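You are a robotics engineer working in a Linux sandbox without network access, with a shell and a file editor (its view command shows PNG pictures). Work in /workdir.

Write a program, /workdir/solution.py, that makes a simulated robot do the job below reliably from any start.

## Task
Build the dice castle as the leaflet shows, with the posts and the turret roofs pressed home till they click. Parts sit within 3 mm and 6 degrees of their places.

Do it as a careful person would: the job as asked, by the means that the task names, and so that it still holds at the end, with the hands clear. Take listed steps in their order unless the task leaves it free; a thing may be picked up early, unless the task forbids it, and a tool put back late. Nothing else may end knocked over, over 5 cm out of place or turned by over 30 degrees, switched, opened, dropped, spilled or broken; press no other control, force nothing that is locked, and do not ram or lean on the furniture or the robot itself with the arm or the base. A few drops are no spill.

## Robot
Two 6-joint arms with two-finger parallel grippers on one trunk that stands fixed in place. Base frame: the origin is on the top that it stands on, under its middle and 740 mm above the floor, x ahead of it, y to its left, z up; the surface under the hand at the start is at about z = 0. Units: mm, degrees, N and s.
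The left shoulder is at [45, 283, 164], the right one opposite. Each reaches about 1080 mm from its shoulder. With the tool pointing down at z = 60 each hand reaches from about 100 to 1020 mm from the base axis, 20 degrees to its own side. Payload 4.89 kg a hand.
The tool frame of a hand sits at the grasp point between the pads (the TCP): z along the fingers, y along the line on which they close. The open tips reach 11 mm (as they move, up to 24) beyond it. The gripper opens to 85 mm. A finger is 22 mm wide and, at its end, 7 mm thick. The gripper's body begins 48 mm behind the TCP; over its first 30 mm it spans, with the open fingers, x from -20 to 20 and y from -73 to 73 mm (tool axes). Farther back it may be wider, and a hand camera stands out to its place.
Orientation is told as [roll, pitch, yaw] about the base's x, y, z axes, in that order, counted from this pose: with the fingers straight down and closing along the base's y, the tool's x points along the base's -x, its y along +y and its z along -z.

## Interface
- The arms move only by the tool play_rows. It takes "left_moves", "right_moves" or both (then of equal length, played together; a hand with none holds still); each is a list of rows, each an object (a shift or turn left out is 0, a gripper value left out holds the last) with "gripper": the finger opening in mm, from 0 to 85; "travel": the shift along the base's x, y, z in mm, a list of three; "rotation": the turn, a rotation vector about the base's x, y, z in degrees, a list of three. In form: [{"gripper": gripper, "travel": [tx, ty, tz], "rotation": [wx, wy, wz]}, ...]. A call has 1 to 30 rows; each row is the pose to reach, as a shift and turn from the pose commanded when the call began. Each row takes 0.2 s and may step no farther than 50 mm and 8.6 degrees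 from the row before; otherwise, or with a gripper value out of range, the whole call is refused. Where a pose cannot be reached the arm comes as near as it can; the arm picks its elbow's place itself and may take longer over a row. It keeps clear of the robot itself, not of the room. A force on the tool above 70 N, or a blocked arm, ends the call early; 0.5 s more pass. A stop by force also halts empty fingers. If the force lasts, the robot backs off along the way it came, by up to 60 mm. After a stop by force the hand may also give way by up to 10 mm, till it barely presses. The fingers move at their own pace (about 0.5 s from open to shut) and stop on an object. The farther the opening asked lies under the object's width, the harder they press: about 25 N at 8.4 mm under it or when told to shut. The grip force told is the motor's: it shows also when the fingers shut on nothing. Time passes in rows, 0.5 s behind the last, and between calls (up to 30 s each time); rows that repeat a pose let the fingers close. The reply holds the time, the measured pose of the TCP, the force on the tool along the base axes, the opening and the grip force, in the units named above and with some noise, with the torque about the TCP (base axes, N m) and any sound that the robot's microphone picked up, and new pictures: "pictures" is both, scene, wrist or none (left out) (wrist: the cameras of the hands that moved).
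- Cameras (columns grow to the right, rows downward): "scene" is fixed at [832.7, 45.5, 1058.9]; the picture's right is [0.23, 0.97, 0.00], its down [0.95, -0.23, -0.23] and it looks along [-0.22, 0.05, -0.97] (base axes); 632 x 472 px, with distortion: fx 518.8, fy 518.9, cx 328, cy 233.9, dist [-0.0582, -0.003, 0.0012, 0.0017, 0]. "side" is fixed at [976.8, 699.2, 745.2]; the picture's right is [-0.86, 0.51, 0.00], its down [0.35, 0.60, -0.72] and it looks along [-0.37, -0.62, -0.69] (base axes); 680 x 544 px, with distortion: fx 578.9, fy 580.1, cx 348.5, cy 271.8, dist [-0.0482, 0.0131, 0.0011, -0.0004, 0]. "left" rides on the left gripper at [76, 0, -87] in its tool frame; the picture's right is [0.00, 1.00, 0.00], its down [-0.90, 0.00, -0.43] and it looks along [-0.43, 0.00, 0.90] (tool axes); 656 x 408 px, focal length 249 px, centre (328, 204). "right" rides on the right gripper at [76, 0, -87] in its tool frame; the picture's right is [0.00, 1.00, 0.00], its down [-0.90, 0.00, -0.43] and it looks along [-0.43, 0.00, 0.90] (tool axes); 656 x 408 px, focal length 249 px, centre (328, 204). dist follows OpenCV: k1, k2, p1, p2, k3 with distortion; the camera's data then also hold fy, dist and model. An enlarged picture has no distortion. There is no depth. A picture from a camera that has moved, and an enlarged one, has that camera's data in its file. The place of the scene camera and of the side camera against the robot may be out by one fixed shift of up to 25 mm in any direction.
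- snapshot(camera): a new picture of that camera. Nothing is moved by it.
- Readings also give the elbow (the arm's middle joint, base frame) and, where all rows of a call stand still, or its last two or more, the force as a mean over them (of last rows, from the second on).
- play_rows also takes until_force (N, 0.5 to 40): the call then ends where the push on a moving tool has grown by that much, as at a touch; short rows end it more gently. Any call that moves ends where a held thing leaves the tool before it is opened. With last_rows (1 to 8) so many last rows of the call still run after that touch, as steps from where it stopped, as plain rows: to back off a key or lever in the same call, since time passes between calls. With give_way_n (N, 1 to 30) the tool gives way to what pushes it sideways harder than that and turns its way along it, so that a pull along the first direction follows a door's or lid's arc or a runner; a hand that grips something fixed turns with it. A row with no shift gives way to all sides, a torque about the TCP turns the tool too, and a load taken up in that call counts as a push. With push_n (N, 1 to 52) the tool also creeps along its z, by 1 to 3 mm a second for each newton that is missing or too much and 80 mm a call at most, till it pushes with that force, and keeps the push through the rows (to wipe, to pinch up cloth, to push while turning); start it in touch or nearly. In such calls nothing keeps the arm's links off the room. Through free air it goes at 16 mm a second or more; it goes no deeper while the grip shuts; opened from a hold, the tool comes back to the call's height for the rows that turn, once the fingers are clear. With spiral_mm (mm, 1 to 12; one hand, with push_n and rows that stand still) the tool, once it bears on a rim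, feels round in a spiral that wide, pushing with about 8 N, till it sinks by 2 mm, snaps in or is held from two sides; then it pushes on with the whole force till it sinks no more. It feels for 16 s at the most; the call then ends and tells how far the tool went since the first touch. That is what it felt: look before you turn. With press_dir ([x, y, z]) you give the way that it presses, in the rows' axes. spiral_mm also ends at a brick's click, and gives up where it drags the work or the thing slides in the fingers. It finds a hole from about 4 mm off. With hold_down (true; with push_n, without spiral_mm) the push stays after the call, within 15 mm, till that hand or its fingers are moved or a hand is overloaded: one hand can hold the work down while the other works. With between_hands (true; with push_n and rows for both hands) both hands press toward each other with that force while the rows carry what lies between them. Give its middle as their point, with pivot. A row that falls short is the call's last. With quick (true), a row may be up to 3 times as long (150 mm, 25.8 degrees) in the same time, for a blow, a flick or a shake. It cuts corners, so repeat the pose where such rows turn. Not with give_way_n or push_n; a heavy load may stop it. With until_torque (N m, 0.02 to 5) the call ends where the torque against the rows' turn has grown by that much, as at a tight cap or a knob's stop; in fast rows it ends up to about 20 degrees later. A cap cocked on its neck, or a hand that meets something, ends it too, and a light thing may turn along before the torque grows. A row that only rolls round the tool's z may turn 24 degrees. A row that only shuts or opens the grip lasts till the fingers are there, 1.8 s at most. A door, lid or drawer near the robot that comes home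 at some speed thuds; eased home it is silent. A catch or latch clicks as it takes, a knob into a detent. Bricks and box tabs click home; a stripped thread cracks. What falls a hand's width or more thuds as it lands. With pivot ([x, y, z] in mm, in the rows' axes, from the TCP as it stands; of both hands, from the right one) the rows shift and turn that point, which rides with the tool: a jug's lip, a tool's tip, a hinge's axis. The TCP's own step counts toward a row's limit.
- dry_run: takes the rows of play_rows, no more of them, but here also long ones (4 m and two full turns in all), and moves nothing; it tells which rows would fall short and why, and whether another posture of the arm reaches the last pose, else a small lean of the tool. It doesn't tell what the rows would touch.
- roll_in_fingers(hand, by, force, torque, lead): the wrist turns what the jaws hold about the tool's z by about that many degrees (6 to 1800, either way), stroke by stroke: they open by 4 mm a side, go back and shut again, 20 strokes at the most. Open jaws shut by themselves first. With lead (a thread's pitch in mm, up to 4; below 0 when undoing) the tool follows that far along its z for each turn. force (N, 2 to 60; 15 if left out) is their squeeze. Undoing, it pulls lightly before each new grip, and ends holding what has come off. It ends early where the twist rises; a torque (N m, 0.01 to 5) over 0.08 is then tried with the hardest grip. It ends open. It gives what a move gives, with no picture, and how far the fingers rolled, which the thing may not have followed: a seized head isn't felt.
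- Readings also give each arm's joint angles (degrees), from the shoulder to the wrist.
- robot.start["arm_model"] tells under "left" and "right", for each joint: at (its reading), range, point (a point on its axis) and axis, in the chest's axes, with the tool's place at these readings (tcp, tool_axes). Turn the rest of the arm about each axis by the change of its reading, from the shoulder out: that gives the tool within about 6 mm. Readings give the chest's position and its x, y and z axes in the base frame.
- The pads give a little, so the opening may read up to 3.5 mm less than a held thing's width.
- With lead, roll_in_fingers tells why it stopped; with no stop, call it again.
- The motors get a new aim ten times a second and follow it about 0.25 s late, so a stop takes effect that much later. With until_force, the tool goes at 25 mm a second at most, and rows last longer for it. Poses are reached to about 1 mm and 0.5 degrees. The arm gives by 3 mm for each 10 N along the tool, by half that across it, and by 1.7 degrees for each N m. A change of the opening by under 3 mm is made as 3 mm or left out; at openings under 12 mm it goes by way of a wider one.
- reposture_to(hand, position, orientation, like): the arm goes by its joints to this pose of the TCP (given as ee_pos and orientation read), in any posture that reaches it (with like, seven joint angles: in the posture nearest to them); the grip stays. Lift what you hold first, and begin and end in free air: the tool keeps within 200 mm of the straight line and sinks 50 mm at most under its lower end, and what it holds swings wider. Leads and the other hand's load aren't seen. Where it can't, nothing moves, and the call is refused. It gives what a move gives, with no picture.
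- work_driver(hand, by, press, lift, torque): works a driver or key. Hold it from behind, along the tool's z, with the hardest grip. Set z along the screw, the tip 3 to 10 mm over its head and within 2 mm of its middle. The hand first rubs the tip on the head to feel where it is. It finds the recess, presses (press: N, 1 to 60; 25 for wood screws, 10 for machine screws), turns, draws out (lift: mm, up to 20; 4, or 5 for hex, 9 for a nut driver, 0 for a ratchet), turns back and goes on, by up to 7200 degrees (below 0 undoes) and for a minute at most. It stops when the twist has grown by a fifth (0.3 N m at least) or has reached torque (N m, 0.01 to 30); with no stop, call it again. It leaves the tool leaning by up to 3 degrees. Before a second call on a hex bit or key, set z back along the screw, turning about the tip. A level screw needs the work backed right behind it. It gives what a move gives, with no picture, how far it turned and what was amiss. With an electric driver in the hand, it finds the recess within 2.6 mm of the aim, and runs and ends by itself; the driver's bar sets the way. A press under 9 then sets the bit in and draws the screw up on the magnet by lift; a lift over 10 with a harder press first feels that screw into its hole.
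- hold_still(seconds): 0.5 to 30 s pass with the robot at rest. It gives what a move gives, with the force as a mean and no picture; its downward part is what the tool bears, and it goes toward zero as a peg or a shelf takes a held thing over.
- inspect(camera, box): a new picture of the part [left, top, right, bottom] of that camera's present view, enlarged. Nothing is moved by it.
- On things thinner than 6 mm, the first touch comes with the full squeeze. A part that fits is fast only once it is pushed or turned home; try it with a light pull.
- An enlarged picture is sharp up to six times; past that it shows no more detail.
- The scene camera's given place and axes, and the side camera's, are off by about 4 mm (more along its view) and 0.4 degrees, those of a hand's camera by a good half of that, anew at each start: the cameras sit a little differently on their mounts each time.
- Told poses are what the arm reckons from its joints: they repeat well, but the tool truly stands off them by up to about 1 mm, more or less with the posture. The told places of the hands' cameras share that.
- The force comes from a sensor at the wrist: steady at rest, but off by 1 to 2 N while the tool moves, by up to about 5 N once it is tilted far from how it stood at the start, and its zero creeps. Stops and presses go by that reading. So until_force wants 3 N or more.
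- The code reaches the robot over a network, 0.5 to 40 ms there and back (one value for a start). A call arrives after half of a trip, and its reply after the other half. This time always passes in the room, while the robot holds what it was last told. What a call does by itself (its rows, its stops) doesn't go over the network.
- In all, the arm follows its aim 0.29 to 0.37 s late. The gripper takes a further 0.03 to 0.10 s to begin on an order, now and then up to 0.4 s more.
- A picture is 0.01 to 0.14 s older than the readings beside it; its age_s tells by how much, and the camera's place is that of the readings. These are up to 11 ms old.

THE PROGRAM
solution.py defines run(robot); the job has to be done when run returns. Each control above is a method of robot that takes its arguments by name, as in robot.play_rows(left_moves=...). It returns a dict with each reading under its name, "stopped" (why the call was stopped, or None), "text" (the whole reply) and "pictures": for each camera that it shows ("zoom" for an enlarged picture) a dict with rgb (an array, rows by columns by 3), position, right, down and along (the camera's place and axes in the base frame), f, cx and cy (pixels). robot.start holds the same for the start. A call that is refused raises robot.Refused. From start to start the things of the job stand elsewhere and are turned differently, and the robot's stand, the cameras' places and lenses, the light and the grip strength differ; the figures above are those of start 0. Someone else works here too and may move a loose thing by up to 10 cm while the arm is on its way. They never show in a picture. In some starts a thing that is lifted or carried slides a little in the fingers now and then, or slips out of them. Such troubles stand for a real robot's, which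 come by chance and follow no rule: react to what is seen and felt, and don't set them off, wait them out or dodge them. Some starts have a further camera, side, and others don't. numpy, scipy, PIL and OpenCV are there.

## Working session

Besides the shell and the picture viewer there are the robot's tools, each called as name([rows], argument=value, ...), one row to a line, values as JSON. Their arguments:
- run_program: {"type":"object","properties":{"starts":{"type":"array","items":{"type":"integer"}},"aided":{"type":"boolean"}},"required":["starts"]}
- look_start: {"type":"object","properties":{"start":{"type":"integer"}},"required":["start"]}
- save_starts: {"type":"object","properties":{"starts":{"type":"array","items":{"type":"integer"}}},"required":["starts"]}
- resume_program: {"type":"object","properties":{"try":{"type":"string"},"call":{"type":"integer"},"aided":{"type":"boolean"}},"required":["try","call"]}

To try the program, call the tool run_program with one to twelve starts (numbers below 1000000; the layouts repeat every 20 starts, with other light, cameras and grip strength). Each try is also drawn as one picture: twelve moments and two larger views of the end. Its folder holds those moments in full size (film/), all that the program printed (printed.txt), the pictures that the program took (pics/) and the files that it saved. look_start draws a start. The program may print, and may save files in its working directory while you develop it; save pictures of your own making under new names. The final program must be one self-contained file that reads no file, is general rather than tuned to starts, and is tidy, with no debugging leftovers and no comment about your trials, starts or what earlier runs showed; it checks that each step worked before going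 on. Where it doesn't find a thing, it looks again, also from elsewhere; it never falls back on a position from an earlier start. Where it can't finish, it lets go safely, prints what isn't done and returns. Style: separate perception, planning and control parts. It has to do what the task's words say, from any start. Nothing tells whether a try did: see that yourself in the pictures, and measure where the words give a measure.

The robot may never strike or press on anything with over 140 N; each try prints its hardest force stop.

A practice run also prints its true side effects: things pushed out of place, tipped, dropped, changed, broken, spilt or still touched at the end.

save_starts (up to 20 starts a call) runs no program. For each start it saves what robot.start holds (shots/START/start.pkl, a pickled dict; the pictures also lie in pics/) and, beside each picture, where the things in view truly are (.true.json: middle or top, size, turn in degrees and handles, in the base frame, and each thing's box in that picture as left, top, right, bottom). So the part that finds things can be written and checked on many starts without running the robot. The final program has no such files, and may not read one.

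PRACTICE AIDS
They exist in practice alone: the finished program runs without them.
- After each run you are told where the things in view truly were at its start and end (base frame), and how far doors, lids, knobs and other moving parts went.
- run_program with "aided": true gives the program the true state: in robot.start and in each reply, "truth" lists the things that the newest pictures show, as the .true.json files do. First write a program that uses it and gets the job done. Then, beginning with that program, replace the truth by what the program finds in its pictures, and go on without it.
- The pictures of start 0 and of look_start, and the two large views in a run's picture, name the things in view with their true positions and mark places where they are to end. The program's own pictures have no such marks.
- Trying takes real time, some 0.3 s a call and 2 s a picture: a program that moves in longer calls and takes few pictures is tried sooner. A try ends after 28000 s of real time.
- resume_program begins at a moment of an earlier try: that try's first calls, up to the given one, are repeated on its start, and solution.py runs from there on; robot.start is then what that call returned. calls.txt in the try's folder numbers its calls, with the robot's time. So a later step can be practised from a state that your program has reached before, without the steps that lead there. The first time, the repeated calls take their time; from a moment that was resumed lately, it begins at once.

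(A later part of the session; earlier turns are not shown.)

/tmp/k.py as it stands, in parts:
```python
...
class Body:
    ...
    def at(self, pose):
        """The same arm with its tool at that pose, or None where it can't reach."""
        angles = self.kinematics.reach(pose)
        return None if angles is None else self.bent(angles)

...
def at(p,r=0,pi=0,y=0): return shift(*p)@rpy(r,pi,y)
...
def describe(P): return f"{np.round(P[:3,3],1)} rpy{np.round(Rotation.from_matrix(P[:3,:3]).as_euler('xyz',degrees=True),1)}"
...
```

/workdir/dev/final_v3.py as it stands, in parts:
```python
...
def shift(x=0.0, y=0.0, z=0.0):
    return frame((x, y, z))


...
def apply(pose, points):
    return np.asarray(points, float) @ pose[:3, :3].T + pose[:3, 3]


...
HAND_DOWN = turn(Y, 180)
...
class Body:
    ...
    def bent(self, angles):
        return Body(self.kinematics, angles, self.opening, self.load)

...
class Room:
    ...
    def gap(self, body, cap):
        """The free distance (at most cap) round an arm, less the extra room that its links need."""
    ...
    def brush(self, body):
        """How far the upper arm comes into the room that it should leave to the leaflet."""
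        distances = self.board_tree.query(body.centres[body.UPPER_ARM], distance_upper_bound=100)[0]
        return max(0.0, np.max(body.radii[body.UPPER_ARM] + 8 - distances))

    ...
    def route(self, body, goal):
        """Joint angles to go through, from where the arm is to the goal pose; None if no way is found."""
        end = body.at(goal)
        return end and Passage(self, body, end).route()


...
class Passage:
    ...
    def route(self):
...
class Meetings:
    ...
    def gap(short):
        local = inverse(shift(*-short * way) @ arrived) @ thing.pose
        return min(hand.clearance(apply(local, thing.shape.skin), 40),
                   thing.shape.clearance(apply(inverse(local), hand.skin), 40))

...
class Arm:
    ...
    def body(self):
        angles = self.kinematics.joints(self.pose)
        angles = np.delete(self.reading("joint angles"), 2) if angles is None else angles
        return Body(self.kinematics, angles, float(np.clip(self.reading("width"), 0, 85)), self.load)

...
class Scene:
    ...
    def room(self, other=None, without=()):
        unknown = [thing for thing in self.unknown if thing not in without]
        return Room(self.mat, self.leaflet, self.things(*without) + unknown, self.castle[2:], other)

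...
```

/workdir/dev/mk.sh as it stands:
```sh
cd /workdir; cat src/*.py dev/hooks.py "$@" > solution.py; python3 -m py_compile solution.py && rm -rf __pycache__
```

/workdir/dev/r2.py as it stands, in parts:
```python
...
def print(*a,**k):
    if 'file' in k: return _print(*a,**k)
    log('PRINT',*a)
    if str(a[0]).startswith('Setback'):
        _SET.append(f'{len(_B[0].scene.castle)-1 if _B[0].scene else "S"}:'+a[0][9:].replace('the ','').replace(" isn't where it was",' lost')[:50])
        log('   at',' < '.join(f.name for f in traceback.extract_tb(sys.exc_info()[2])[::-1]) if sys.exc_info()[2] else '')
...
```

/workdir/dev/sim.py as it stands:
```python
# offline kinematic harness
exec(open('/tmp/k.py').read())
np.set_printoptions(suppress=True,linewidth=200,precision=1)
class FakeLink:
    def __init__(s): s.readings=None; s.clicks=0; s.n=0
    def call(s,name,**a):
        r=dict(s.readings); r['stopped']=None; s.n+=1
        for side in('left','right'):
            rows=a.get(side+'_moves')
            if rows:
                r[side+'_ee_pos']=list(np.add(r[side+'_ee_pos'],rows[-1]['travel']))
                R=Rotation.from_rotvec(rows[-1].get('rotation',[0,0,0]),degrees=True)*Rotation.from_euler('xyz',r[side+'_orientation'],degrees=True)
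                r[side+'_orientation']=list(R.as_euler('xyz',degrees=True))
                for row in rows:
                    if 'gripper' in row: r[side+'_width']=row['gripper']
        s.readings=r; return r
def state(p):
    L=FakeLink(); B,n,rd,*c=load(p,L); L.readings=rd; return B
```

View /workdir/runs/066_start114/film.png

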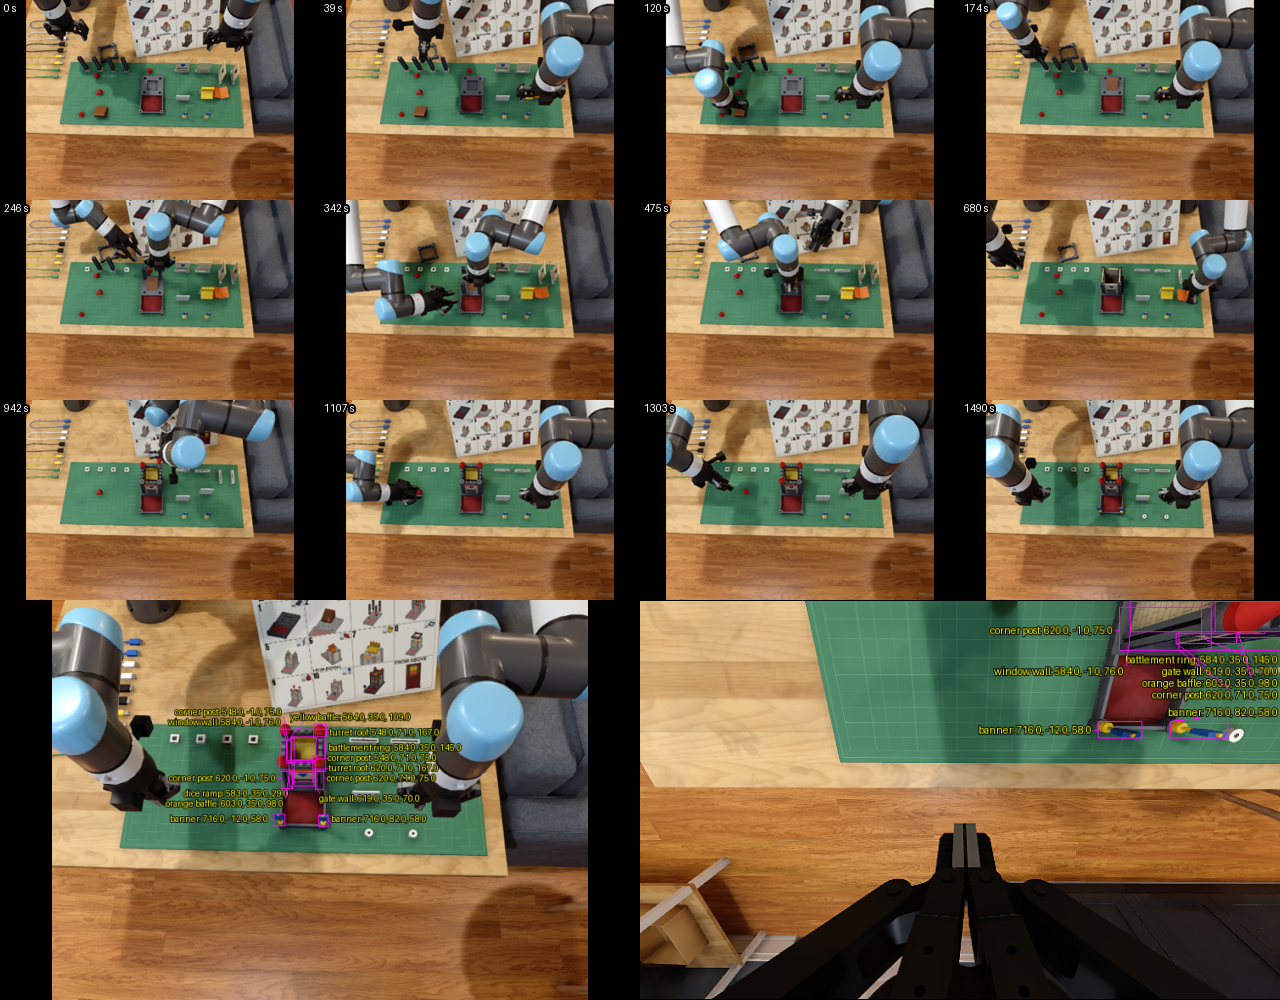

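run_program(starts=[97,102,103,104,105,106])

```text
start 97: the program ran to its end; ended at 1271 s after 561 calls; force stops 0; side effects: none; picture: runs/067_start97/film.png
truly, at the start (base frame, mm): dice ramp middle [645.0, -232.0, 26.0], turned -146.0 degrees; battlement ring middle [631.0, -91.0, 19.0], turned 6.0 degrees; gate wall middle [501.0, 175.0, 56.0], turned 90.0 degrees; plain wall middle [501.0, 275.0, 56.0], turned 90.0 degrees; window wall middle [530.0, 359.0, 62.0], turned -180.0 degrees; window wall middle [530.0, 417.0, 61.0], turned -180.0 degrees; orange baffle middle [601.0, 441.0, 24.0], turned -70.0 degrees; yellow baffle middle [631.0, 285.0, 58.0], turned 90.0 degrees; banner middle [730.0, 185.0, 44.0], turned 90.0 degrees; banner middle [730.0, 285.0, 44.0], turned 90.0 degrees; corner post middle [500.0, -95.0, 71.0], turned 90.0 degrees; corner post middle [500.0, -160.0, 71.0], turned 90.0 degrees; corner post middle [500.0, -225.0, 71.0], turned 90.0 degrees; corner post middle [500.0, -290.0, 71.0], turned 90.0 degrees; turret roof middle [541.0, -53.0, 14.0], turned -118.0 degrees; turret roof middle [486.0, 4.0, 14.0], turned 58.0 degrees
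truly, at the end (base frame, mm): dice ramp middle [584.0, 35.0, 29.0], turned 90.0 degrees; battlement ring middle [584.0, 35.0, 145.0], turned 0.0 degrees; gate wall middle [619.0, 35.0, 70.0], turned 90.0 degrees; plain wall middle [547.0, 35.0, 70.0], turned 90.0 degrees; window wall middle [583.0, -1.0, 76.0], turned 180.0 degrees; window wall middle [584.0, 71.0, 76.0], turned 180.0 degrees; orange baffle middle [603.0, 35.0, 98.0], turned 90.0 degrees; yellow baffle middle [564.0, 35.0, 109.0], turned 90.0 degrees; banner middle [715.0, 82.0, 58.0], turned 91.0 degrees; banner middle [715.0, -12.0, 58.0], turned 90.0 degrees; corner post middle [619.0, 71.0, 75.0], turned 90.0 degrees; corner post middle [547.0, 71.0, 75.0], turned 90.0 degrees; corner post middle [619.0, -1.0, 75.0], turned 90.0 degrees; corner post middle [547.0, -1.0, 75.0], turned 91.0 degrees; turret roof middle [548.0, 71.0, 167.0], turned 128.0 degrees; turret roof middle [620.0, 72.0, 167.0], turned -103.0 degrees
The castle is built.

start 102: the program ran to its end; ended at 2354 s after 587 calls; force stops 0; side effects: none; picture: runs/067_start102/film.png
truly, at the start (base frame, mm): dice ramp middle [662.0, -237.0, 26.0], turned -80.0 degrees; battlement ring middle [587.0, -93.0, 19.0], turned -93.0 degrees; gate wall middle [501.0, 175.0, 56.0], turned 90.0 degrees; plain wall middle [501.0, 275.0, 56.0], turned 90.0 degrees; window wall middle [529.0, 359.0, 62.0], turned 180.0 degrees; window wall middle [530.0, 419.0, 62.0], turned -180.0 degrees; orange baffle middle [599.0, 362.0, 27.0], turned -85.0 degrees; yellow baffle middle [631.0, 285.0, 58.0], turned 90.0 degrees; banner middle [730.0, 185.0, 44.0], turned 90.0 degrees; banner middle [730.0,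 285.0, 44.0], turned 90.0 degrees; corner post middle [500.0, -95.0, 71.0], turned 90.0 degrees; corner post middle [500.0, -160.0, 71.0], turned 90.0 degrees; corner post middle [500.0, -225.0, 71.0], turned 90.0 degrees; corner post middle [500.0, -290.0, 71.0], turned 90.0 degrees; turret roof middle [740.0, -58.0, 14.0], turned -95.0 degrees; turret roof middle [715.0, -168.0, 14.0], turned -146.0 degrees
truly, at the end (base frame, mm): dice ramp middle [561.0, 40.0, 29.0], turned 87.0 degrees; battlement ring middle [561.0, -91.0, 19.0], turned -99.0 degrees; gate wall middle [477.0, 183.0, 56.0], turned 86.0 degrees; plain wall middle [550.0, -248.0, 8.0], turned -90.0 degrees; window wall middle [528.0, 369.0, 68.0], turned 175.0 degrees; window wall middle [577.0, 465.0, 7.0], turned 85.0 degrees; orange baffle middle [639.0, 363.0, 24.0], turned -101.0 degrees; yellow baffle middle [614.0, 284.0, 58.0], turned 86.0 degrees; banner middle [706.0, 178.0, 44.0], turned 101.0 degrees; banner middle [713.0, 278.0, 44.0], turned 76.0 degrees; corner post middle [595.0, 2.0, 75.0], turned -3.0 degrees; corner post middle [600.0, 74.0, 75.0], turned -3.0 degrees; corner post middle [528.0, 78.0, 75.0], turned -93.0 degrees; corner post middle [523.0, 6.0, 75.0], turned 86.0 degrees; turret roof middle [716.0, -88.0, 14.0], turned -6.0 degrees; turret roof middle [669.0, -184.0, 14.0], turned -119.0 degrees
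 left arm
Setback: no free way for the left arm
Setback: no free way for the left arm
Setback: no free way for the left arm
Setback: no free way for the left arm
Setback: no free way for the left arm
Setback: no free way for the left arm
Setback: no free way for the left arm
Setback: no free way for the left arm
Setback: no free way for the left arm
Setback: no free way for the left arm
Setback: no free way for the left arm
Setback: no free way for the left arm
Setback: no free way for the left arm
Setback: no free way for the left arm
Setback: no free way for the left arm
Setback: no free way for the left arm
Setback: no free way for the left arm
Setback: no free way for the left arm
Setback: no free way for the left arm
Setback: no free way for the left arm
Setback: the base isn't where it was
The mat has been moved.
Setback: the plain wall doesn't go in
Setback: the plain wall has slid too far in the fingers
Setback: the plain wall doesn't go back to where it was
Setback: the plain wall isn't where it was
Setback: the plain wall doesn't go in
Setback: the plain wall doesn't go back to where it was
Setback: the plain wall isn't seen in the fingers
Setback: the plain wall doesn't go in
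Setback: the plain wall isn't seen in the fingers
Setback: no free way for the left arm
Setback: no free way for the left arm
Setback: no free way for the left arm
Setback: no free way for the left arm
Setback: no free way for the left arm
Setback: no free way for the left arm
Setback: no free way for the left arm
Setback: no free way for the left arm
Setback: no free way for the left arm
Setback: no free way for the left arm
Setback: no free way for the left arm
Not done: plain wall, gate wall, window wall, window wall, orange baffle, yellow baffle, ring, roof, roof, roof, roof, banner, banner
Setback: the arms can't make way
Setback: the arms can't make way
Setback: the arms can't make way
Setback: the arms can't make way
Setback: the arms can't make way
Setback: the arms can't make way
Setback: the arms can't make way
Setback: the arms can't make way
Setback: the arms can't make way
Setback: the arms can't make way
Setback: the arms can't make way
Setback: the arms can't make way
Setback: the arms can't make way
Setback: the arms can't make way
Setback: the arms can't make way
Setback: the arms can't make way
Setback: the arms can't make way
Setback: the arms can't make way
Setback: the arms can't make way
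Setback: the arms can't make way
The hands could not be cleared.

start 103: the program ran to its end; ended at 1443 s after 664 calls; force stops 0; side effects: none; picture: runs/067_start103/film.png
truly, at the start (base frame, mm): dice ramp middle [467.0, -16.0, 20.0], turned 10.0 degrees; battlement ring middle [733.0, -18.0, 19.0], turned -143.0 degrees; gate wall middle [551.0, 275.0, 56.0], turned 90.0 degrees; plain wall middle [551.0, 375.0, 56.0], turned 90.0 degrees; window wall middle [580.0, 459.0, 62.0], turned -180.0 degrees; window wall middle [580.0, 519.0, 62.0], turned -180.0 degrees; orange baffle middle [690.0, 544.0, 24.0], turned 70.0 degrees; yellow baffle middle [681.0, 385.0, 58.0], turned 90.0 degrees; banner middle [780.0, 285.0, 44.0], turned 90.0 degrees; banner middle [780.0, 385.0, 44.0], turned 90.0 degrees; corner post middle [550.0, 5.0, 71.0], turned 90.0 degrees; corner post middle [550.0, -60.0, 71.0], turned 90.0 degrees; corner post middle [550.0, -125.0, 71.0], turned 90.0 degrees; corner post middle [550.0, -190.0, 71.0], turned 90.0 degrees; turret roof middle [444.0, -152.0, 8.0], turned 109.0 degrees; turret roof middle [584.0, -24.0, 14.0], turned -172.0 degrees
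truly, at the end (base frame, mm): dice ramp middle [633.0, 135.0, 29.0], turned 90.0 degrees; battlement ring middle [633.0, 135.0, 145.0], turned -180.0 degrees; gate wall middle [669.0, 136.0, 70.0], turned 90.0 degrees; plain wall middle [597.0, 135.0, 70.0], turned 90.0 degrees; window wall middle [633.0, 99.0, 76.0], turned -180.0 degrees; window wall middle [633.0, 171.0, 76.0], turned 180.0 degrees; orange baffle middle [652.0, 135.0, 98.0], turned 90.0 degrees; yellow baffle middle [613.0, 135.0, 109.0], turned 90.0 degrees; banner middle [765.0, 182.0, 58.0], turned 90.0 degrees; banner middle [765.0, 88.0, 58.0], turned 90.0 degrees; corner post middle [597.0, 99.0, 75.0], turned 91.0 degrees; corner post middle [669.0, 99.0, 75.0], turned 90.0 degrees; corner post middle [669.0, 171.0, 75.0], turned 90.0 degrees; corner post middle [597.0, 171.0, 75.0], turned 91.0 degrees; turret roof middle [669.0, 171.0, 167.0], turned -141.0 degrees; turret roof middle [669.0, 99.0, 167.0], turned -150.0 degrees
Setback: the roof isn't where it was
The castle is built.

start 104: the program ran to its end; ended at 1262 s after 571 calls; force stops 0; side effects: none; picture: runs/067_start104/film.png
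truly, at the start (base frame, mm): dice ramp middle [746.0, -161.0, 26.0], turned -53.0 degrees; battlement ring middle [394.0, -247.0, 13.0], turned -4.0 degrees; gate wall middle [501.0, 175.0, 56.0], turned 90.0 degrees; plain wall middle [501.0, 275.0, 56.0], turned 90.0 degrees; window wall middle [530.0, 359.0, 62.0], turned -180.0 degrees; window wall middle [530.0, 419.0, 62.0], turned -180.0 degrees; orange baffle middle [620.0, 465.0, 20.0], turned -1.0 degrees; yellow baffle middle [631.0, 285.0, 58.0], turned 90.0 degrees; banner middle [730.0, 185.0, 44.0], turned 90.0 degrees; banner middle [730.0, 285.0, 44.0], turned 90.0 degrees; corner post middle [500.0, -95.0, 71.0], turned 90.0 degrees; corner post middle [500.0, -160.0, 71.0], turned 90.0 degrees; corner post middle [500.0, -225.0, 71.0], turned 90.0 degrees; corner post middle [500.0, -290.0, 71.0], turned 90.0 degrees; turret roof middle [443.0, -134.0, 11.0], turned 114.0 degrees; turret roof middle [492.0, -57.0, 14.0], turned -142.0 degrees
truly, at the end (base frame, mm): dice ramp middle [583.0, 35.0, 29.0], turned 90.0 degrees; battlement ring middle [584.0, 35.0, 145.0], turned -90.0 degrees; gate wall middle [619.0, 35.0, 70.0], turned 90.0 degrees; plain wall middle [548.0, 35.0, 70.0], turned 90.0 degrees; window wall middle [583.0, 71.0, 76.0], turned -180.0 degrees; window wall middle [583.0, -1.0, 76.0], turned 180.0 degrees; orange baffle middle [603.0, 35.0, 98.0], turned 90.0 degrees; yellow baffle middle [564.0, 35.0, 109.0], turned 90.0 degrees; banner middle [715.0, -12.0, 58.0], turned 89.0 degrees; banner middle [716.0, 82.0, 58.0], turned 90.0 degrees; corner post middle [619.0, -1.0, 75.0], turned 90.0 degrees; corner post middle [547.0, 71.0, 75.0], turned 89.0 degrees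; corner post middle [619.0, 71.0, 75.0], turned 90.0 degrees; corner post middle [547.0, -1.0, 75.0], turned 90.0 degrees; turret roof middle [620.0, -1.0, 167.0], turned 69.0 degrees; turret roof middle [548.0, 71.0, 167.0], turned 147.0 degrees
The castle is built.

start 105: the program ran to its end; ended at 1221 s after 554 calls; force stops 0; side effects: none; picture: runs/067_start105/film.png
truly, at the start (base frame, mm): dice ramp middle [615.0, -265.0, 26.0], turned 90.0 degrees; battlement ring middle [591.0, -165.0, 19.0], turned 17.0 degrees; gate wall middle [501.0, 175.0, 56.0], turned 90.0 degrees; plain wall middle [501.0, 275.0, 56.0], turned 90.0 degrees; window wall middle [530.0, 359.0, 62.0], turned -180.0 degrees; window wall middle [530.0, 419.0, 62.0], turned -180.0 degrees; orange baffle middle [634.0, 175.0, 46.0], turned 90.0 degrees; yellow baffle middle [631.0, 285.0, 58.0], turned 90.0 degrees; banner middle [730.0, 185.0, 44.0], turned 90.0 degrees; banner middle [730.0, 285.0, 44.0], turned 90.0 degrees; corner post middle [500.0, -95.0, 71.0], turned 90.0 degrees; corner post middle [500.0, -160.0, 71.0], turned 90.0 degrees; corner post middle [500.0, -225.0, 71.0], turned 90.0 degrees; corner post middle [500.0, -290.0, 71.0], turned 90.0 degrees; turret roof middle [708.0, -66.0, 14.0], turned -6.0 degrees; turret roof middle [410.0, -171.0, 8.0], turned -36.0 degrees
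truly, at the end (base frame, mm): dice ramp middle [584.0, 35.0, 29.0], turned 90.0 degrees; battlement ring middle [583.0, 35.0, 145.0], turned 1.0 degrees; gate wall middle [619.0, 35.0, 70.0], turned 90.0 degrees; plain wall middle [547.0, 35.0, 70.0], turned 90.0 degrees; window wall middle [583.0, -1.0, 76.0], turned -179.0 degrees; window wall middle [583.0, 71.0, 76.0], turned -180.0 degrees; orange baffle middle [603.0, 35.0, 98.0], turned 90.0 degrees; yellow baffle middle [564.0, 35.0, 109.0], turned 90.0 degrees; banner middle [715.0, -12.0, 58.0], turned 90.0 degrees; banner middle [715.0, 82.0, 58.0], turned 91.0 degrees; corner post middle [547.0, 71.0, 75.0], turned 89.0 degrees; corner post middle [547.0, -1.0, 75.0], turned 90.0 degrees; corner post middle [619.0, 71.0, 75.0], turned 90.0 degrees; corner post middle [619.0, -1.0, 75.0], turned 90.0 degrees; turret roof middle [619.0, 72.0, 167.0], turned -110.0 degrees; turret roof middle [620.0, 0.0, 167.0], turned -23.0 degrees
The castle is built.

start 106: the program ran to its end; ended at 1784 s after 709 calls; force stops 0; side effects: none; picture: runs/067_start106/film.png
truly, at the start (base frame, mm): dice ramp middle [622.0, -251.0, 26.0], turned 157.0 degrees; battlement ring middle [681.0, -110.0, 19.0], turned -177.0 degrees; gate wall middle [501.0, 175.0, 56.0], turned 90.0 degrees; plain wall middle [501.0, 275.0, 56.0], turned 90.0 degrees; window wall middle [530.0, 359.0, 62.0], turned -180.0 degrees; window wall middle [530.0, 419.0, 62.0], turned -180.0 degrees; orange baffle middle [634.0, 175.0, 46.0], turned 90.0 degrees; yellow baffle middle [631.0, 285.0, 58.0], turned 90.0 degrees; banner middle [730.0, 185.0, 44.0], turned 90.0 degrees; banner middle [730.0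, 285.0, 44.0], turned 90.0 degrees; corner post middle [500.0, -95.0, 71.0], turned 90.0 degrees; corner post middle [500.0, -160.0, 71.0], turned 90.0 degrees; corner post middle [500.0, -225.0, 71.0], turned 90.0 degrees; corner post middle [500.0, -290.0, 71.0], turned 90.0 degrees; turret roof middle [437.0, -195.0, 8.0], turned 11.0 degrees; turret roof middle [533.0, -231.0, 14.0], turned -108.0 degrees
truly, at the end (base frame, mm): dice ramp middle [584.0, 36.0, 29.0], turned 90.0 degrees; battlement ring middle [584.0, 36.0, 145.0], turned -180.0 degrees; gate wall middle [620.0, 36.0, 70.0], turned 90.0 degrees; plain wall middle [548.0, 36.0, 70.0], turned 90.0 degrees; window wall middle [583.0, 0.0, 76.0], turned 180.0 degrees; window wall middle [583.0, 72.0, 76.0], turned 179.0 degrees; orange baffle middle [603.0, 36.0, 98.0], turned 90.0 degrees; yellow baffle middle [564.0, 36.0, 109.0], turned 90.0 degrees; banner middle [716.0, 83.0, 58.0], turned 89.0 degrees; banner middle [716.0, -11.0, 58.0], turned 90.0 degrees; corner post middle [548.0, 0.0, 75.0], turned 88.0 degrees; corner post middle [620.0, 0.0, 75.0], turned 91.0 degrees; corner post middle [620.0, 72.0, 75.0], turned 90.0 degrees; corner post middle [548.0, 72.0, 75.0], turned 91.0 degrees; turret roof middle [548.0, 72.0, 167.0], turned 118.0 degrees; turret roof middle [620.0, 73.0, 167.0], turned 0.0 degrees
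Setback: the roof doesn't come to lie as wanted
Setback: the left arm fell short
Setback: the left arm fell short
The castle is built.
```

```bash
cd /workdir; uniq -c runs/067_start102/printed.txt | cut -c1-160; ls runs/067_start102/pics | wc -l; awk '{print $1,$2,substr($4,1,4)}' runs/067_start102/calls.txt | sed -n '140,260p' | tr '\n' ';'
```

```text
     24 Setback: no free way for the left arm
      1 Setback: the base isn't where it was
      1 The mat has been moved.
      1 Setback: the plain wall doesn't go in
      1 Setback: the plain wall has slid too far in the fingers
      1 Setback: the plain wall doesn't go back to where it was
      1 Setback: the plain wall isn't where it was
      1 Setback: the plain wall doesn't go in
      1 Setback: the plain wall doesn't go back to where it was
      1 Setback: the plain wall isn't seen in the fingers
      1 Setback: the plain wall doesn't go in
      1 Setback: the plain wall isn't seen in the fingers
     11 Setback: no free way for the left arm
      1 Not done: plain wall, gate wall, window wall, window wall, orange baffle, yellow baffle, ring, roof, roof, roof, roof, banner, banner
     20 Setback: the arms can't make way
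      1 The hands could not be cleared.
334
140 498.2 play;141 498.2 insp;142 506.2 play;143 507.8 play;144 516.5 insp;145 518.0 play;146 518.0 insp;147 521.3 play;148 522.6 play;149 523.8 play;150 525.0 play;151 526.2 play;152 527.9 play;153 529.3 play;154 529.3 insp;155 534.6 play;156 534.6 insp;157 535.9 play;158 539.0 play;159 540.6 play;160 541.9 play;161 545.5 play;162 566.9 insp;163 568.6 play;164 568.6 insp;165 570.4 play;166 570.4 insp;167 572.1 play;168 572.1 insp;169 573.9 play;170 573.9 insp;171 575.5 play;172 576.8 play;173 578.0 play;174 578.0 insp;175 579.6 play;176 580.8 play;177 582.1 play;178 603.0 insp;179 604.7 play;180 604.7 insp;181 606.1 play;182 607.4 play;183 608.6 play;184 608.6 insp;185 610.3 play;186 610.3 insp;187 612.0 play;188 612.0 insp;189 613.7 play;190 613.7 insp;191 615.7 play;192 617.0 play;193 618.2 play;194 643.9 insp;195 645.6 play;196 645.6 insp;197 647.4 play;198 647.4 insp;199 649.2 play;200 649.2 insp;201 650.9 play;202 651.0 insp;203 653.0 play;204 654.2 play;205 655.4 play;206 655.5 insp;207 657.3 play;208 658.5 play;209 659.8 play;210 679.4 insp;211 681.1 play;212 681.1 insp;213 682.4 play;214 683.7 play;215 684.9 play;216 684.9 insp;217 686.5 play;218 686.5 insp;219 688.2 play;220 688.2 insp;221 689.8 play;222 689.8 insp;223 691.9 play;224 693.1 play;225 694.3 play;226 713.0 insp;227 718.1 play;228 722.7 play;229 724.3 play;230 725.5 play;231 727.2 play;232 728.4 play;233 730.0 play;234 731.2 play;235 732.5 play;236 733.7 play;237 735.1 play;238 736.4 play;239 743.6 play;240 746.7 play;241 748.0 play;242 749.4 play;243 751.6 play;244 751.6 insp;245 757.9 play;246 759.1 play;247 759.2 insp;248 763.9 play;249 763.9 insp;250 770.6 snap;251 777.6 play;252 777.6 insp;253 781.7 play;254 781.7 insp;255 786.2 play;256 790.4 play;257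 790.4 insp;258 800.1 play;259 800.1 insp;260 804.7 play;
```

View /workdir/runs/067_start102/film.png

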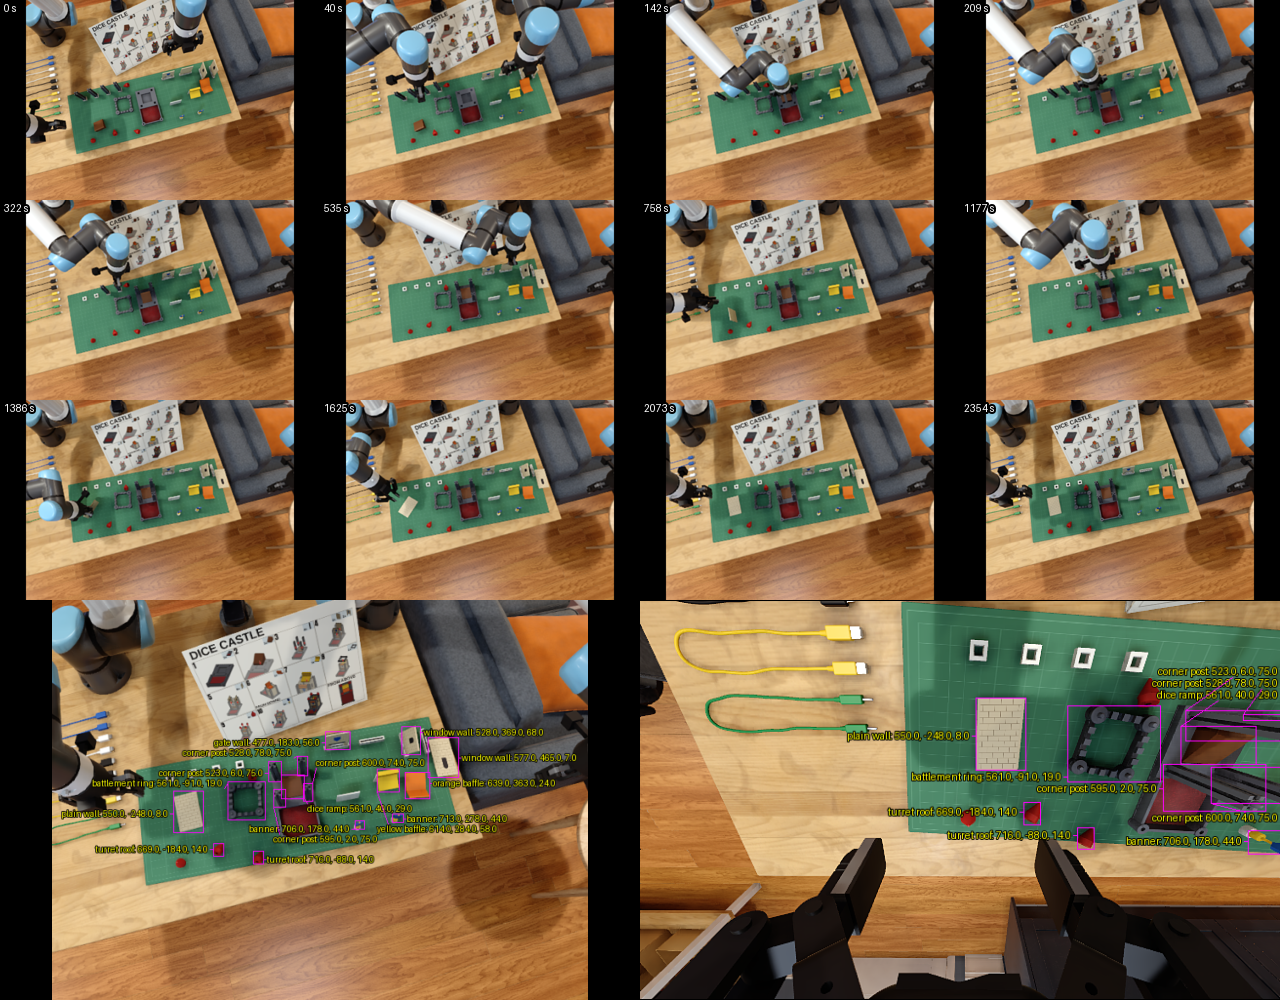

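```bash
cd /workdir; awk '{print $1,$2,substr($4,1,4)}' runs/067_start102/calls.txt | sed -n '1,75p' | tr '\n' ';'; ls runs/067_start102/pics | head -70 | tr '\n' ' '; cat runs/067_start102/pics/$(ls runs/067_start102/pics | grep json | sed -n 8p) | head -c 700
cat > solution.py <<'E'
def run(robot):
    s=robot.start
    print([l[:110] for l in s['text'].split('\n') if l.startswith(('heard','stopp')) or any(k in l for k in ('ee_pos','wrist_force','orient','width','joint angles','elbow'))])
E
```

```text
1 2.8 play;2 2.8 insp;3 6.7 play;4 6.7 insp;5 9.8 play;6 9.8 insp;7 12.2 play;8 12.2 insp;9 14.6 play;10 14.7 insp;11 19.1 play;12 19.1 insp;13 21.5 play;14 21.5 insp;15 25.4 play;16 29.0 play;17 31.5 play;18 31.5 insp;19 40.2 play;20 43.9 play;21 49.3 play;22 49.3 insp;23 51.7 play;24 51.7 insp;25 56.9 play;26 60.7 play;27 63.5 play;28 63.5 insp;29 67.9 play;30 67.9 insp;31 101.4 play;32 105.6 play;33 105.6 insp;34 111.2 play;35 111.2 insp;36 115.9 play;37 115.9 insp;38 124.3 play;39 124.3 insp;40 125.6 play;41 128.7 play;42 130.5 play;43 131.6 play;44 132.8 play;45 137.7 play;46 142.1 play;47 155.1 insp;48 156.5 play;49 156.5 insp;50 158.8 play;51 160.1 play;52 161.3 play;53 161.3 insp;54 163.6 play;55 164.8 play;56 166.1 play;57 176.2 insp;58 177.6 play;59 177.7 insp;60 179.9 play;61 181.1 play;62 182.4 play;63 182.4 insp;64 185.9 play;65 187.1 play;66 188.5 play;67 188.6 insp;68 193.5 play;69 196.9 play;70 196.9 insp;71 198.2 play;72 201.4 play;73 202.6 play;74 203.8 play;75 208.7 play;000_left.json 000_left.png 000_right.json 000_right.png 000_scene.json 000_scene.png 000_side.json 000_side.png 002_zoom.json 002_zoom.png 005_zoom.json 005_zoom.png 007_zoom.json 007_zoom.png 010_zoom.json 010_zoom.png 012_zoom.json 012_zoom.png 015_zoom.json 015_zoom.png 017_zoom.json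 017_zoom.png 023_zoom.json 023_zoom.png 029_zoom.json 029_zoom.png 031_zoom.json 031_zoom.png 037_zoom.json 037_zoom.png 039_zoom.json 039_zoom.png 043_zoom.json 043_zoom.png 046_zoom.json 046_zoom.png 048_zoom.json 048_zoom.png 051_zoom.json 051_zoom.png 061_zoom.json 061_zoom.png 064_zoom.json 064_zoom.png 068_zoom.json 068_zoom.png 073_zoom.json 073_zoom.png 076_zoom.json 076_zoom.png 080_zoom.json 080_zoom.png 085_zoom.json 085_zoom.png 089_zoom.json 089_zoom.png 096_zoom.json 096_zoom.png 099_zoom.json 099_zoom.png 108_zoom.json 108_zoom.png 111_zoom.json 111_zoom.png 119_zoom.json 119_zoom.png 122_zoom.json 122_zoom.png 130_zoom.json 130_zoom.png {"position": [662.1, 71.7, 385.9], "right": [-0.2213, -0.8869, -0.4056], "down": [-0.8649, -0.0137, 0.5019], "along": [-0.4506, 0.4618, -0.764], "f": 320.9, "cx": 279.7, "cy": 262.6, "age_s": 0.045}
```

resume_program(try="067_start102", call=60)

```text
start 102: the program ran to its end; ended at 180 s after 0 calls; force stops 0; side effects: tower ramp is still touched; picture: runs/068_start102/film.png
truly, at the start (base frame, mm): dice ramp middle [662.0, -237.0, 26.0], turned -80.0 degrees; battlement ring middle [587.0, -93.0, 19.0], turned -93.0 degrees; gate wall middle [501.0, 175.0, 56.0], turned 90.0 degrees; plain wall middle [501.0, 275.0, 56.0], turned 90.0 degrees; window wall middle [529.0, 359.0, 62.0], turned 180.0 degrees; window wall middle [530.0, 419.0, 62.0], turned -180.0 degrees; orange baffle middle [599.0, 362.0, 27.0], turned -85.0 degrees; yellow baffle middle [631.0, 285.0, 58.0], turned 90.0 degrees; banner middle [730.0, 185.0, 44.0], turned 90.0 degrees; banner middle [730.0, 285.0, 44.0], turned 90.0 degrees; corner post middle [500.0, -95.0, 71.0], turned 90.0 degrees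; corner post middle [500.0, -160.0, 71.0], turned 90.0 degrees; corner post middle [500.0, -225.0, 71.0], turned 90.0 degrees; corner post middle [500.0, -290.0, 71.0], turned 90.0 degrees; turret roof middle [740.0, -58.0, 14.0], turned -95.0 degrees; turret roof middle [715.0, -168.0, 14.0], turned -146.0 degrees
truly, at the end (base frame, mm): dice ramp middle [583.0, 35.0, 38.0], turned 90.0 degrees; battlement ring middle [587.0, -93.0, 19.0], turned -93.0 degrees; gate wall middle [501.0, 175.0, 56.0], turned 90.0 degrees; plain wall middle [501.0, 275.0, 56.0], turned 90.0 degrees; window wall middle [529.0, 359.0, 62.0], turned 180.0 degrees; window wall middle [530.0, 419.0, 62.0], turned -180.0 degrees; orange baffle middle [599.0, 362.0, 27.0], turned -85.0 degrees; yellow baffle middle [631.0, 285.0, 58.0], turned 90.0 degrees; banner middle [730.0, 185.0, 44.0], turned 90.0 degrees; banner middle [730.0, 285.0, 44.0], turned 90.0 degrees; corner post middle [500.0, -95.0, 71.0], turned 90.0 degrees; corner post middle [500.0, -160.0, 71.0], turned 90.0 degrees; corner post middle [500.0, -225.0, 71.0], turned 90.0 degrees; corner post middle [500.0, -290.0, 71.0], turned 90.0 degrees; turret roof middle [740.0, -58.0, 14.0], turned -95.0 degrees; turret roof middle [715.0, -168.0, 14.0], turned -146.0 degrees
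['left_ee_pos: [746.6, 579.0, 276.1]', 'left_orientation: [0.2, -0.3, 0.1]', 'left_wrist_force: [0.7, -0.1, 1.6]', 'left_width: 85.0', 'left_joint angles: [-24.0, 27.9, 0.0, 65.3, 93.6, 90.1, -23.9]', 'left_elbow: [244.9, 494.0, 539.9]', 'right_ee_pos: [575.5, 35.0, 54.6]', 'right_orientation: [0.5, 0.5, -179.9]', 'right_wrist_force: [-0.6, -0.6, 0.9]', 'right_width: 50.0', 'right_joint angles: [30.4, 35.4, 0.0, 87.8, 123.4, 90.7, -149.6]', 'right_elbow: [267.9, -289.0, 511.1]', 'stopped in row 8 (right hand): the force on the tool changed by as much as was asked; the commanded pose now l']
```

```bash
cd /workdir; cat dev/r2.py; cat dev/few.py; echo 2 > dev/upto.txt; sh dev/mk.sh dev/trace.py dev/r2.py
```

```text
_print=print
_SET=[]
_B=[None]
def print(*a,**k):
    if 'file' in k: return _print(*a,**k)
    log('PRINT',*a)
    if str(a[0]).startswith('Setback'):
        _SET.append(f'{len(_B[0].scene.castle)-1 if _B[0].scene else "S"}:'+a[0][9:].replace('the ','').replace(" isn't where it was",' lost')[:50])
        log('   at',' < '.join(f.name for f in traceback.extract_tb(sys.exc_info()[2])[::-1]) if sys.exc_info()[2] else '')
_omount=Builder.mount
def _mount(self,attempt,step):
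    if attempt: save_state(self,f'{len(self.scene.castle)-1}a{attempt}')
    _omount(self,attempt,step)
Builder.mount=_mount
_oplan=Fetcher.plan
def _plan(self,thing,step):
    p=_oplan(self,thing,step)
    lean=lambda r: f"{r.side[0]}{angle_between((r.pose@r.hold.tool)[:3,2],-Z):.0f}"
    log('  plan',thing.kind.name,describe(thing.pose),truth_near(thing),f"{p.cost:.1f} {lean(p.take)}w{p.take.hold.width}{'>>' if p.give else '_' if p.stopover is not None else '>'}{lean(p.leave)}" if p else 'NONE')
    return p
Fetcher.plan=_plan
_ofo=Search.find_one
def _find_one(self,kind):
    t=time.time(); s=_ofo(self,kind)
    log('  search',kind.name,len(self.views),'views ->',s and f"{describe(s.thing.pose)} tilt {angle_between(s.thing.pose[:3,2],Z):.0f} s{s.support:.2f} {truth_near(s.thing)}",f'({time.time()-t:.0f}s)')
    if _SET:
        _PIC[0]+=1; dump((self.views,self.corner,self.far_corner,self.cell,self.known,self.mat,{kind:1},_TRUTH[0]),f'search{_PIC[0]:03d}.pkl'); log('   saved search',_PIC[0])
    return s
Search.find_one=_find_one
def run(robot):
    B,resumed=builder_for(robot); _B[0]=B
    try:
        if not resumed:
            B.persist(lambda attempt: B.surveyor.first_survey()); save_state(B,0)
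        for step in B.steps_left:
            n=len(B.scene.castle)-1
            if n>=int(open('/workdir/dev/upto.txt').read()): return _print('stopped at',n,_SET)
            log('STEP',n,step.kind.name)
            B.fit(step)
            log('  ',truth_near(B.scene.castle[-1]),'clicks',B.crew.link.clicks)
            save_state(B,n+1)
        B.fitter.silent=0; B.persist(B.secure); B.persist(B.clear_hands)
        _print('BUILT clicks',B.crew.link.clicks,_SET)
    except Setback:
        B.give_up(); _print('GAVE UP',_SET)
    except Exception:
        log(traceback.format_exc()); _print('CRASH',traceback.format_exc()[-300:],_SET)
_ogrip=Arm.grip
def _grip(self,opening):
    w=_ogrip(self,opening); log(f'    grip {opening:.0f} -> {w} F{self.reading("wrist_force")} z{self.pose[2,3]:.1f} gf{self.reading("gripper_force")}'); return w
Arm.grip=_grip
_opush=Fetcher.push
def _push(self,thing,plan):
    log('  PUSH',thing.kind.name,plan.side,plan.slide.round(),f'{plan.cost:.1f}'); _opush(self,thing,plan)
Fetcher.push=_push
_osl=Fitter.castle_views
def _sl(self,arms,step,part):
    V=_osl(self,arms,step,part)
    if step.kind is PLAIN: log('  wall flipped?',[(int(np.sign(apply(inverse(part.pose),v.camera[:3,3])[0])),bool(is_wall_flipped(Fit([part],spread(2,2),V,self.crew.scene.things()).pose,[v],self.crew.scene.things()))) for v in V])
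    return V
Fitter.castle_views=_sl

Builder.ATTEMPTS=2
```

run_program(starts=[102], aided=true)

```text
start 102: the program ran to its end; ended at 226 s after 86 calls; force stops 0; side effects: none; picture: runs/069_start102/film.png
truly, at the start (base frame, mm): dice ramp middle [662.0, -237.0, 26.0], turned -80.0 degrees; battlement ring middle [587.0, -93.0, 19.0], turned -93.0 degrees; gate wall middle [501.0, 175.0, 56.0], turned 90.0 degrees; plain wall middle [501.0, 275.0, 56.0], turned 90.0 degrees; window wall middle [529.0, 359.0, 62.0], turned 180.0 degrees; window wall middle [530.0, 419.0, 62.0], turned -180.0 degrees; orange baffle middle [599.0, 362.0, 27.0], turned -85.0 degrees; yellow baffle middle [631.0, 285.0, 58.0], turned 90.0 degrees; banner middle [730.0, 185.0, 44.0], turned 90.0 degrees; banner middle [730.0, 285.0, 44.0], turned 90.0 degrees; corner post middle [500.0, -95.0, 71.0], turned 90.0 degrees; corner post middle [500.0, -160.0, 71.0], turned 90.0 degrees; corner post middle [500.0, -225.0, 71.0], turned 90.0 degrees; corner post middle [500.0, -290.0, 71.0], turned 90.0 degrees; turret roof middle [740.0, -58.0, 14.0], turned -95.0 degrees; turret roof middle [715.0, -168.0, 14.0], turned -146.0 degrees
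truly, at the end (base frame, mm): dice ramp middle [583.0, 35.0, 29.0], turned 90.0 degrees; battlement ring middle [587.0, -93.0, 19.0], turned -93.0 degrees; gate wall middle [501.0, 175.0, 56.0], turned 90.0 degrees; plain wall middle [501.0, 275.0, 56.0], turned 90.0 degrees; window wall middle [529.0, 359.0, 62.0], turned 180.0 degrees; window wall middle [530.0, 419.0, 62.0], turned -180.0 degrees; orange baffle middle [599.0, 362.0, 27.0], turned -86.0 degrees; yellow baffle middle [631.0, 285.0, 58.0], turned 90.0 degrees; banner middle [730.0, 185.0, 44.0], turned 90.0 degrees; banner middle [730.0, 285.0, 44.0], turned 90.0 degrees; corner post middle [500.0, -95.0, 71.0], turned 90.0 degrees; corner post middle [500.0, -160.0, 71.0], turned 90.0 degrees; corner post middle [500.0, -225.0, 71.0], turned 90.0 degrees; corner post middle [547.0, -1.0, 75.0], turned 90.0 degrees; turret roof middle [740.0, -58.0, 14.0], turned -95.0 degrees; turret roof middle [715.0, -168.0, 14.0], turned -146.0 degrees
stopped at 2 []
```

```bash
cd /workdir; cp dev/final_v3.py solution.py; cat > /tmp/t102.py <<'E'
exec(open('/workdir/dev/sim.py').read())
B=state('/workdir/runs/069_start102/state_1.pkl'); crew=B.crew; sc=B.scene
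r=crew.link.readings; print(r['left_ee_pos'],r['left_joint angles'])
print('mat',describe(sc.mat.pose),sc.mat.half,'leaflet',describe(sc.leaflet.pose)); V=apply(sc.leaflet.pose,sc.leaflet.shape.vertices); print(V.round())
r['left_ee_pos']=[746.6, 579.0, 276.1]; r['left_orientation']=[0.2,-0.3,0.1]; r['left_width']=85
arm=crew.arms['left']; body=arm.body; room=sc.room()
print(body.angles, room.gap(body,40), room.brush(body))
for pan in range(-30,50,5):
    a=body.angles.copy(); a[0]=pan; b=body.bent(a); a2=a.copy(); a2[1]=0; a2[2]=90; b2=body.bent(a2)
    print(pan,b.tool[:3,3].round(),round(room.gap(b,40),1),round(room.brush(b),1),'|',round(room.brush(b2),1))
for g in ((500,275,200),(600,100,250),(580,35,260)):
    t=time.time(); cs=room.route(body,shift(*g)@HAND_DOWN); print(g,cs and len(cs),round(time.time()-t))
E
python3 /tmp/t102.py
```

```text
[747.6, 579.3, 276.1] [-24.0, 28.3, 0.0, 64.6, 92.9, 90.1, -24.0]
mat [614.5  33.4   6. ] rpy[ 0.   0.  -0.3] [162.4 420.3] leaflet [358.  103.8   0.2] rpy[-0.  -0.  14.8]
[[ 412.  -99.    7.]
 [ 267. -138.  267.]
 [ 304.  307.    7.]
 [ 159.  268.  267.]
 [ 409. -100.    7.]
 [ 264. -138.  267.]
 [ 301.  306.    7.]
 [ 156.  268.  267.]]
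[-24.   27.9  65.3  93.6  90.1 -23.9] 40 7.384918985961832
-30 [726. 650. 276.] 40 5.0 | 10.1
-25 [744. 591. 276.] 40 5.5 | 5.5
-20 [756. 531. 276.] 40 13.8 | 0.0
-15 [763. 470. 276.] 40 18.3 | 0.0
-10 [765. 408. 276.] 40 17.6 | 0.0
-5 [761. 347. 276.] 40 17.6 | 0.0
0 [752. 286. 276.] 40 12.3 | 0.0
5 [738. 226. 276.] 40 3.3 | 0.0
10 [718. 168. 276.] 40 0.0 | 0.0
15 [694. 112. 276.] 40 0.0 | 0.0
20 [665.  58. 276.] 40 0.0 | 0.0
25 [631.   6. 276.] 40 0.0 | 0.0
30 [592. -42. 276.] 40 0.0 | 0.0
35 [550. -86. 276.] 40 0.0 | 0.0
40 [ 504. -127.  276.] 40 0.0 | 0.0
45 [ 455. -164.  276.] 40 0.0 | 0.0
(500, 275, 200) None 4
(600, 100, 250) None 4
(580, 35, 260) None 4
```

```bash
cd /workdir; cat > /tmp/t102b.py <<'E'
exec(open('/tmp/t102.py').read().split("for pan in")[0])
print('     ',list(range(-40,30,5)))
for lift in range(-20,60,5):
    row=[]
    for pan in range(-40,30,5):
        a=body.angles.copy(); a[0]=pan; a[1]=lift; row.append(int(round(room.brush(body.bent(a)))))
    print(f'{lift:4d} ',' '.join(f'{v:4d}' for v in row))
for g in ((500,275,200),(600,100,250),(580,35,260)):
    e=body.at(shift(*g)@HAND_DOWN); print(g,e.angles.round(),room.brush(e),room.gap(e,20))
print(arm.kinematics.limits)
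E
python3 /tmp/t102b.py
```

```text
[747.6, 579.3, 276.1] [-24.0, 28.3, 0.0, 64.6, 92.9, 90.1, -24.0]
mat [614.5  33.4   6. ] rpy[ 0.   0.  -0.3] [162.4 420.3] leaflet [358.  103.8   0.2] rpy[-0.  -0.  14.8]
[[ 412.  -99.    7.]
 [ 267. -138.  267.]
 [ 304.  307.    7.]
 [ 159.  268.  267.]
 [ 409. -100.    7.]
 [ 264. -138.  267.]
 [ 301.  306.    7.]
 [ 156.  268.  267.]]
[-24.   27.9  65.3  93.6  90.1 -23.9] 40 7.384918985961832
      [-40, -35, -30, -25, -20, -15, -10, -5, 0, 5, 10, 15, 20, 25]
 -20    19   13    5    0    0    0    0    0    0    0    0    0    0    0
 -15    19   13    5    0    0    0    0    0    0    0    0    0    0    0
 -10    19   13    5    0    0    0    0    0    0    0    0    0    0    0
  -5    19   13    7    0    0    0    0    0    0    0    0    0    0    0
   0    19   13   10    6    0    0    0    0    0    0    0    0    0    0
   5    19   13   11   10    4    0    0    0    0    0    0    0    0    0
  10    19   13   10   12   10    3    0    0    0    0    0    0    0    0
  15    19   13    8   13   14   10    2    0    0    0    0    0    0    0
  20    19   13    5   11   15   15    9    2    0    0    0    0    0    0
  25    19   13    5    8   15   18   15   12    5    0    0    0    0    0
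  30    19   13    5    4   13   18   19   21   17    8    0    0    0    0
  35    19   13    5    4    8   16   21   28   28   21    9    0    0    0
  40    19   13    5    3    7   15   19   31   37   32   20   11    0    0
  45    19   13    5    5    6   15   19   28   40   41   31   24   12    0
  50    19   13    5    6    7   14   21   26   37   41   38   36   24   11
  55    19   13    5    7    9   14   21   26   38   44   39   51   35   28
(500, 275, 200) [  1.  -3. 115. 112.  90.   1.] 0.0 20
(600, 100, 250) [ 18.  18.  84. 101.  90.  18.] 0.0 20
(580, 35, 260) [25. 20. 79. 99. 90. 25.] 0.0 20
[[-170.  170.]
 [ -95.  112.]
 [   2.  164.]
 [ -66.  273.]
 [-170.  170.]
 [-175.  175.]]
```

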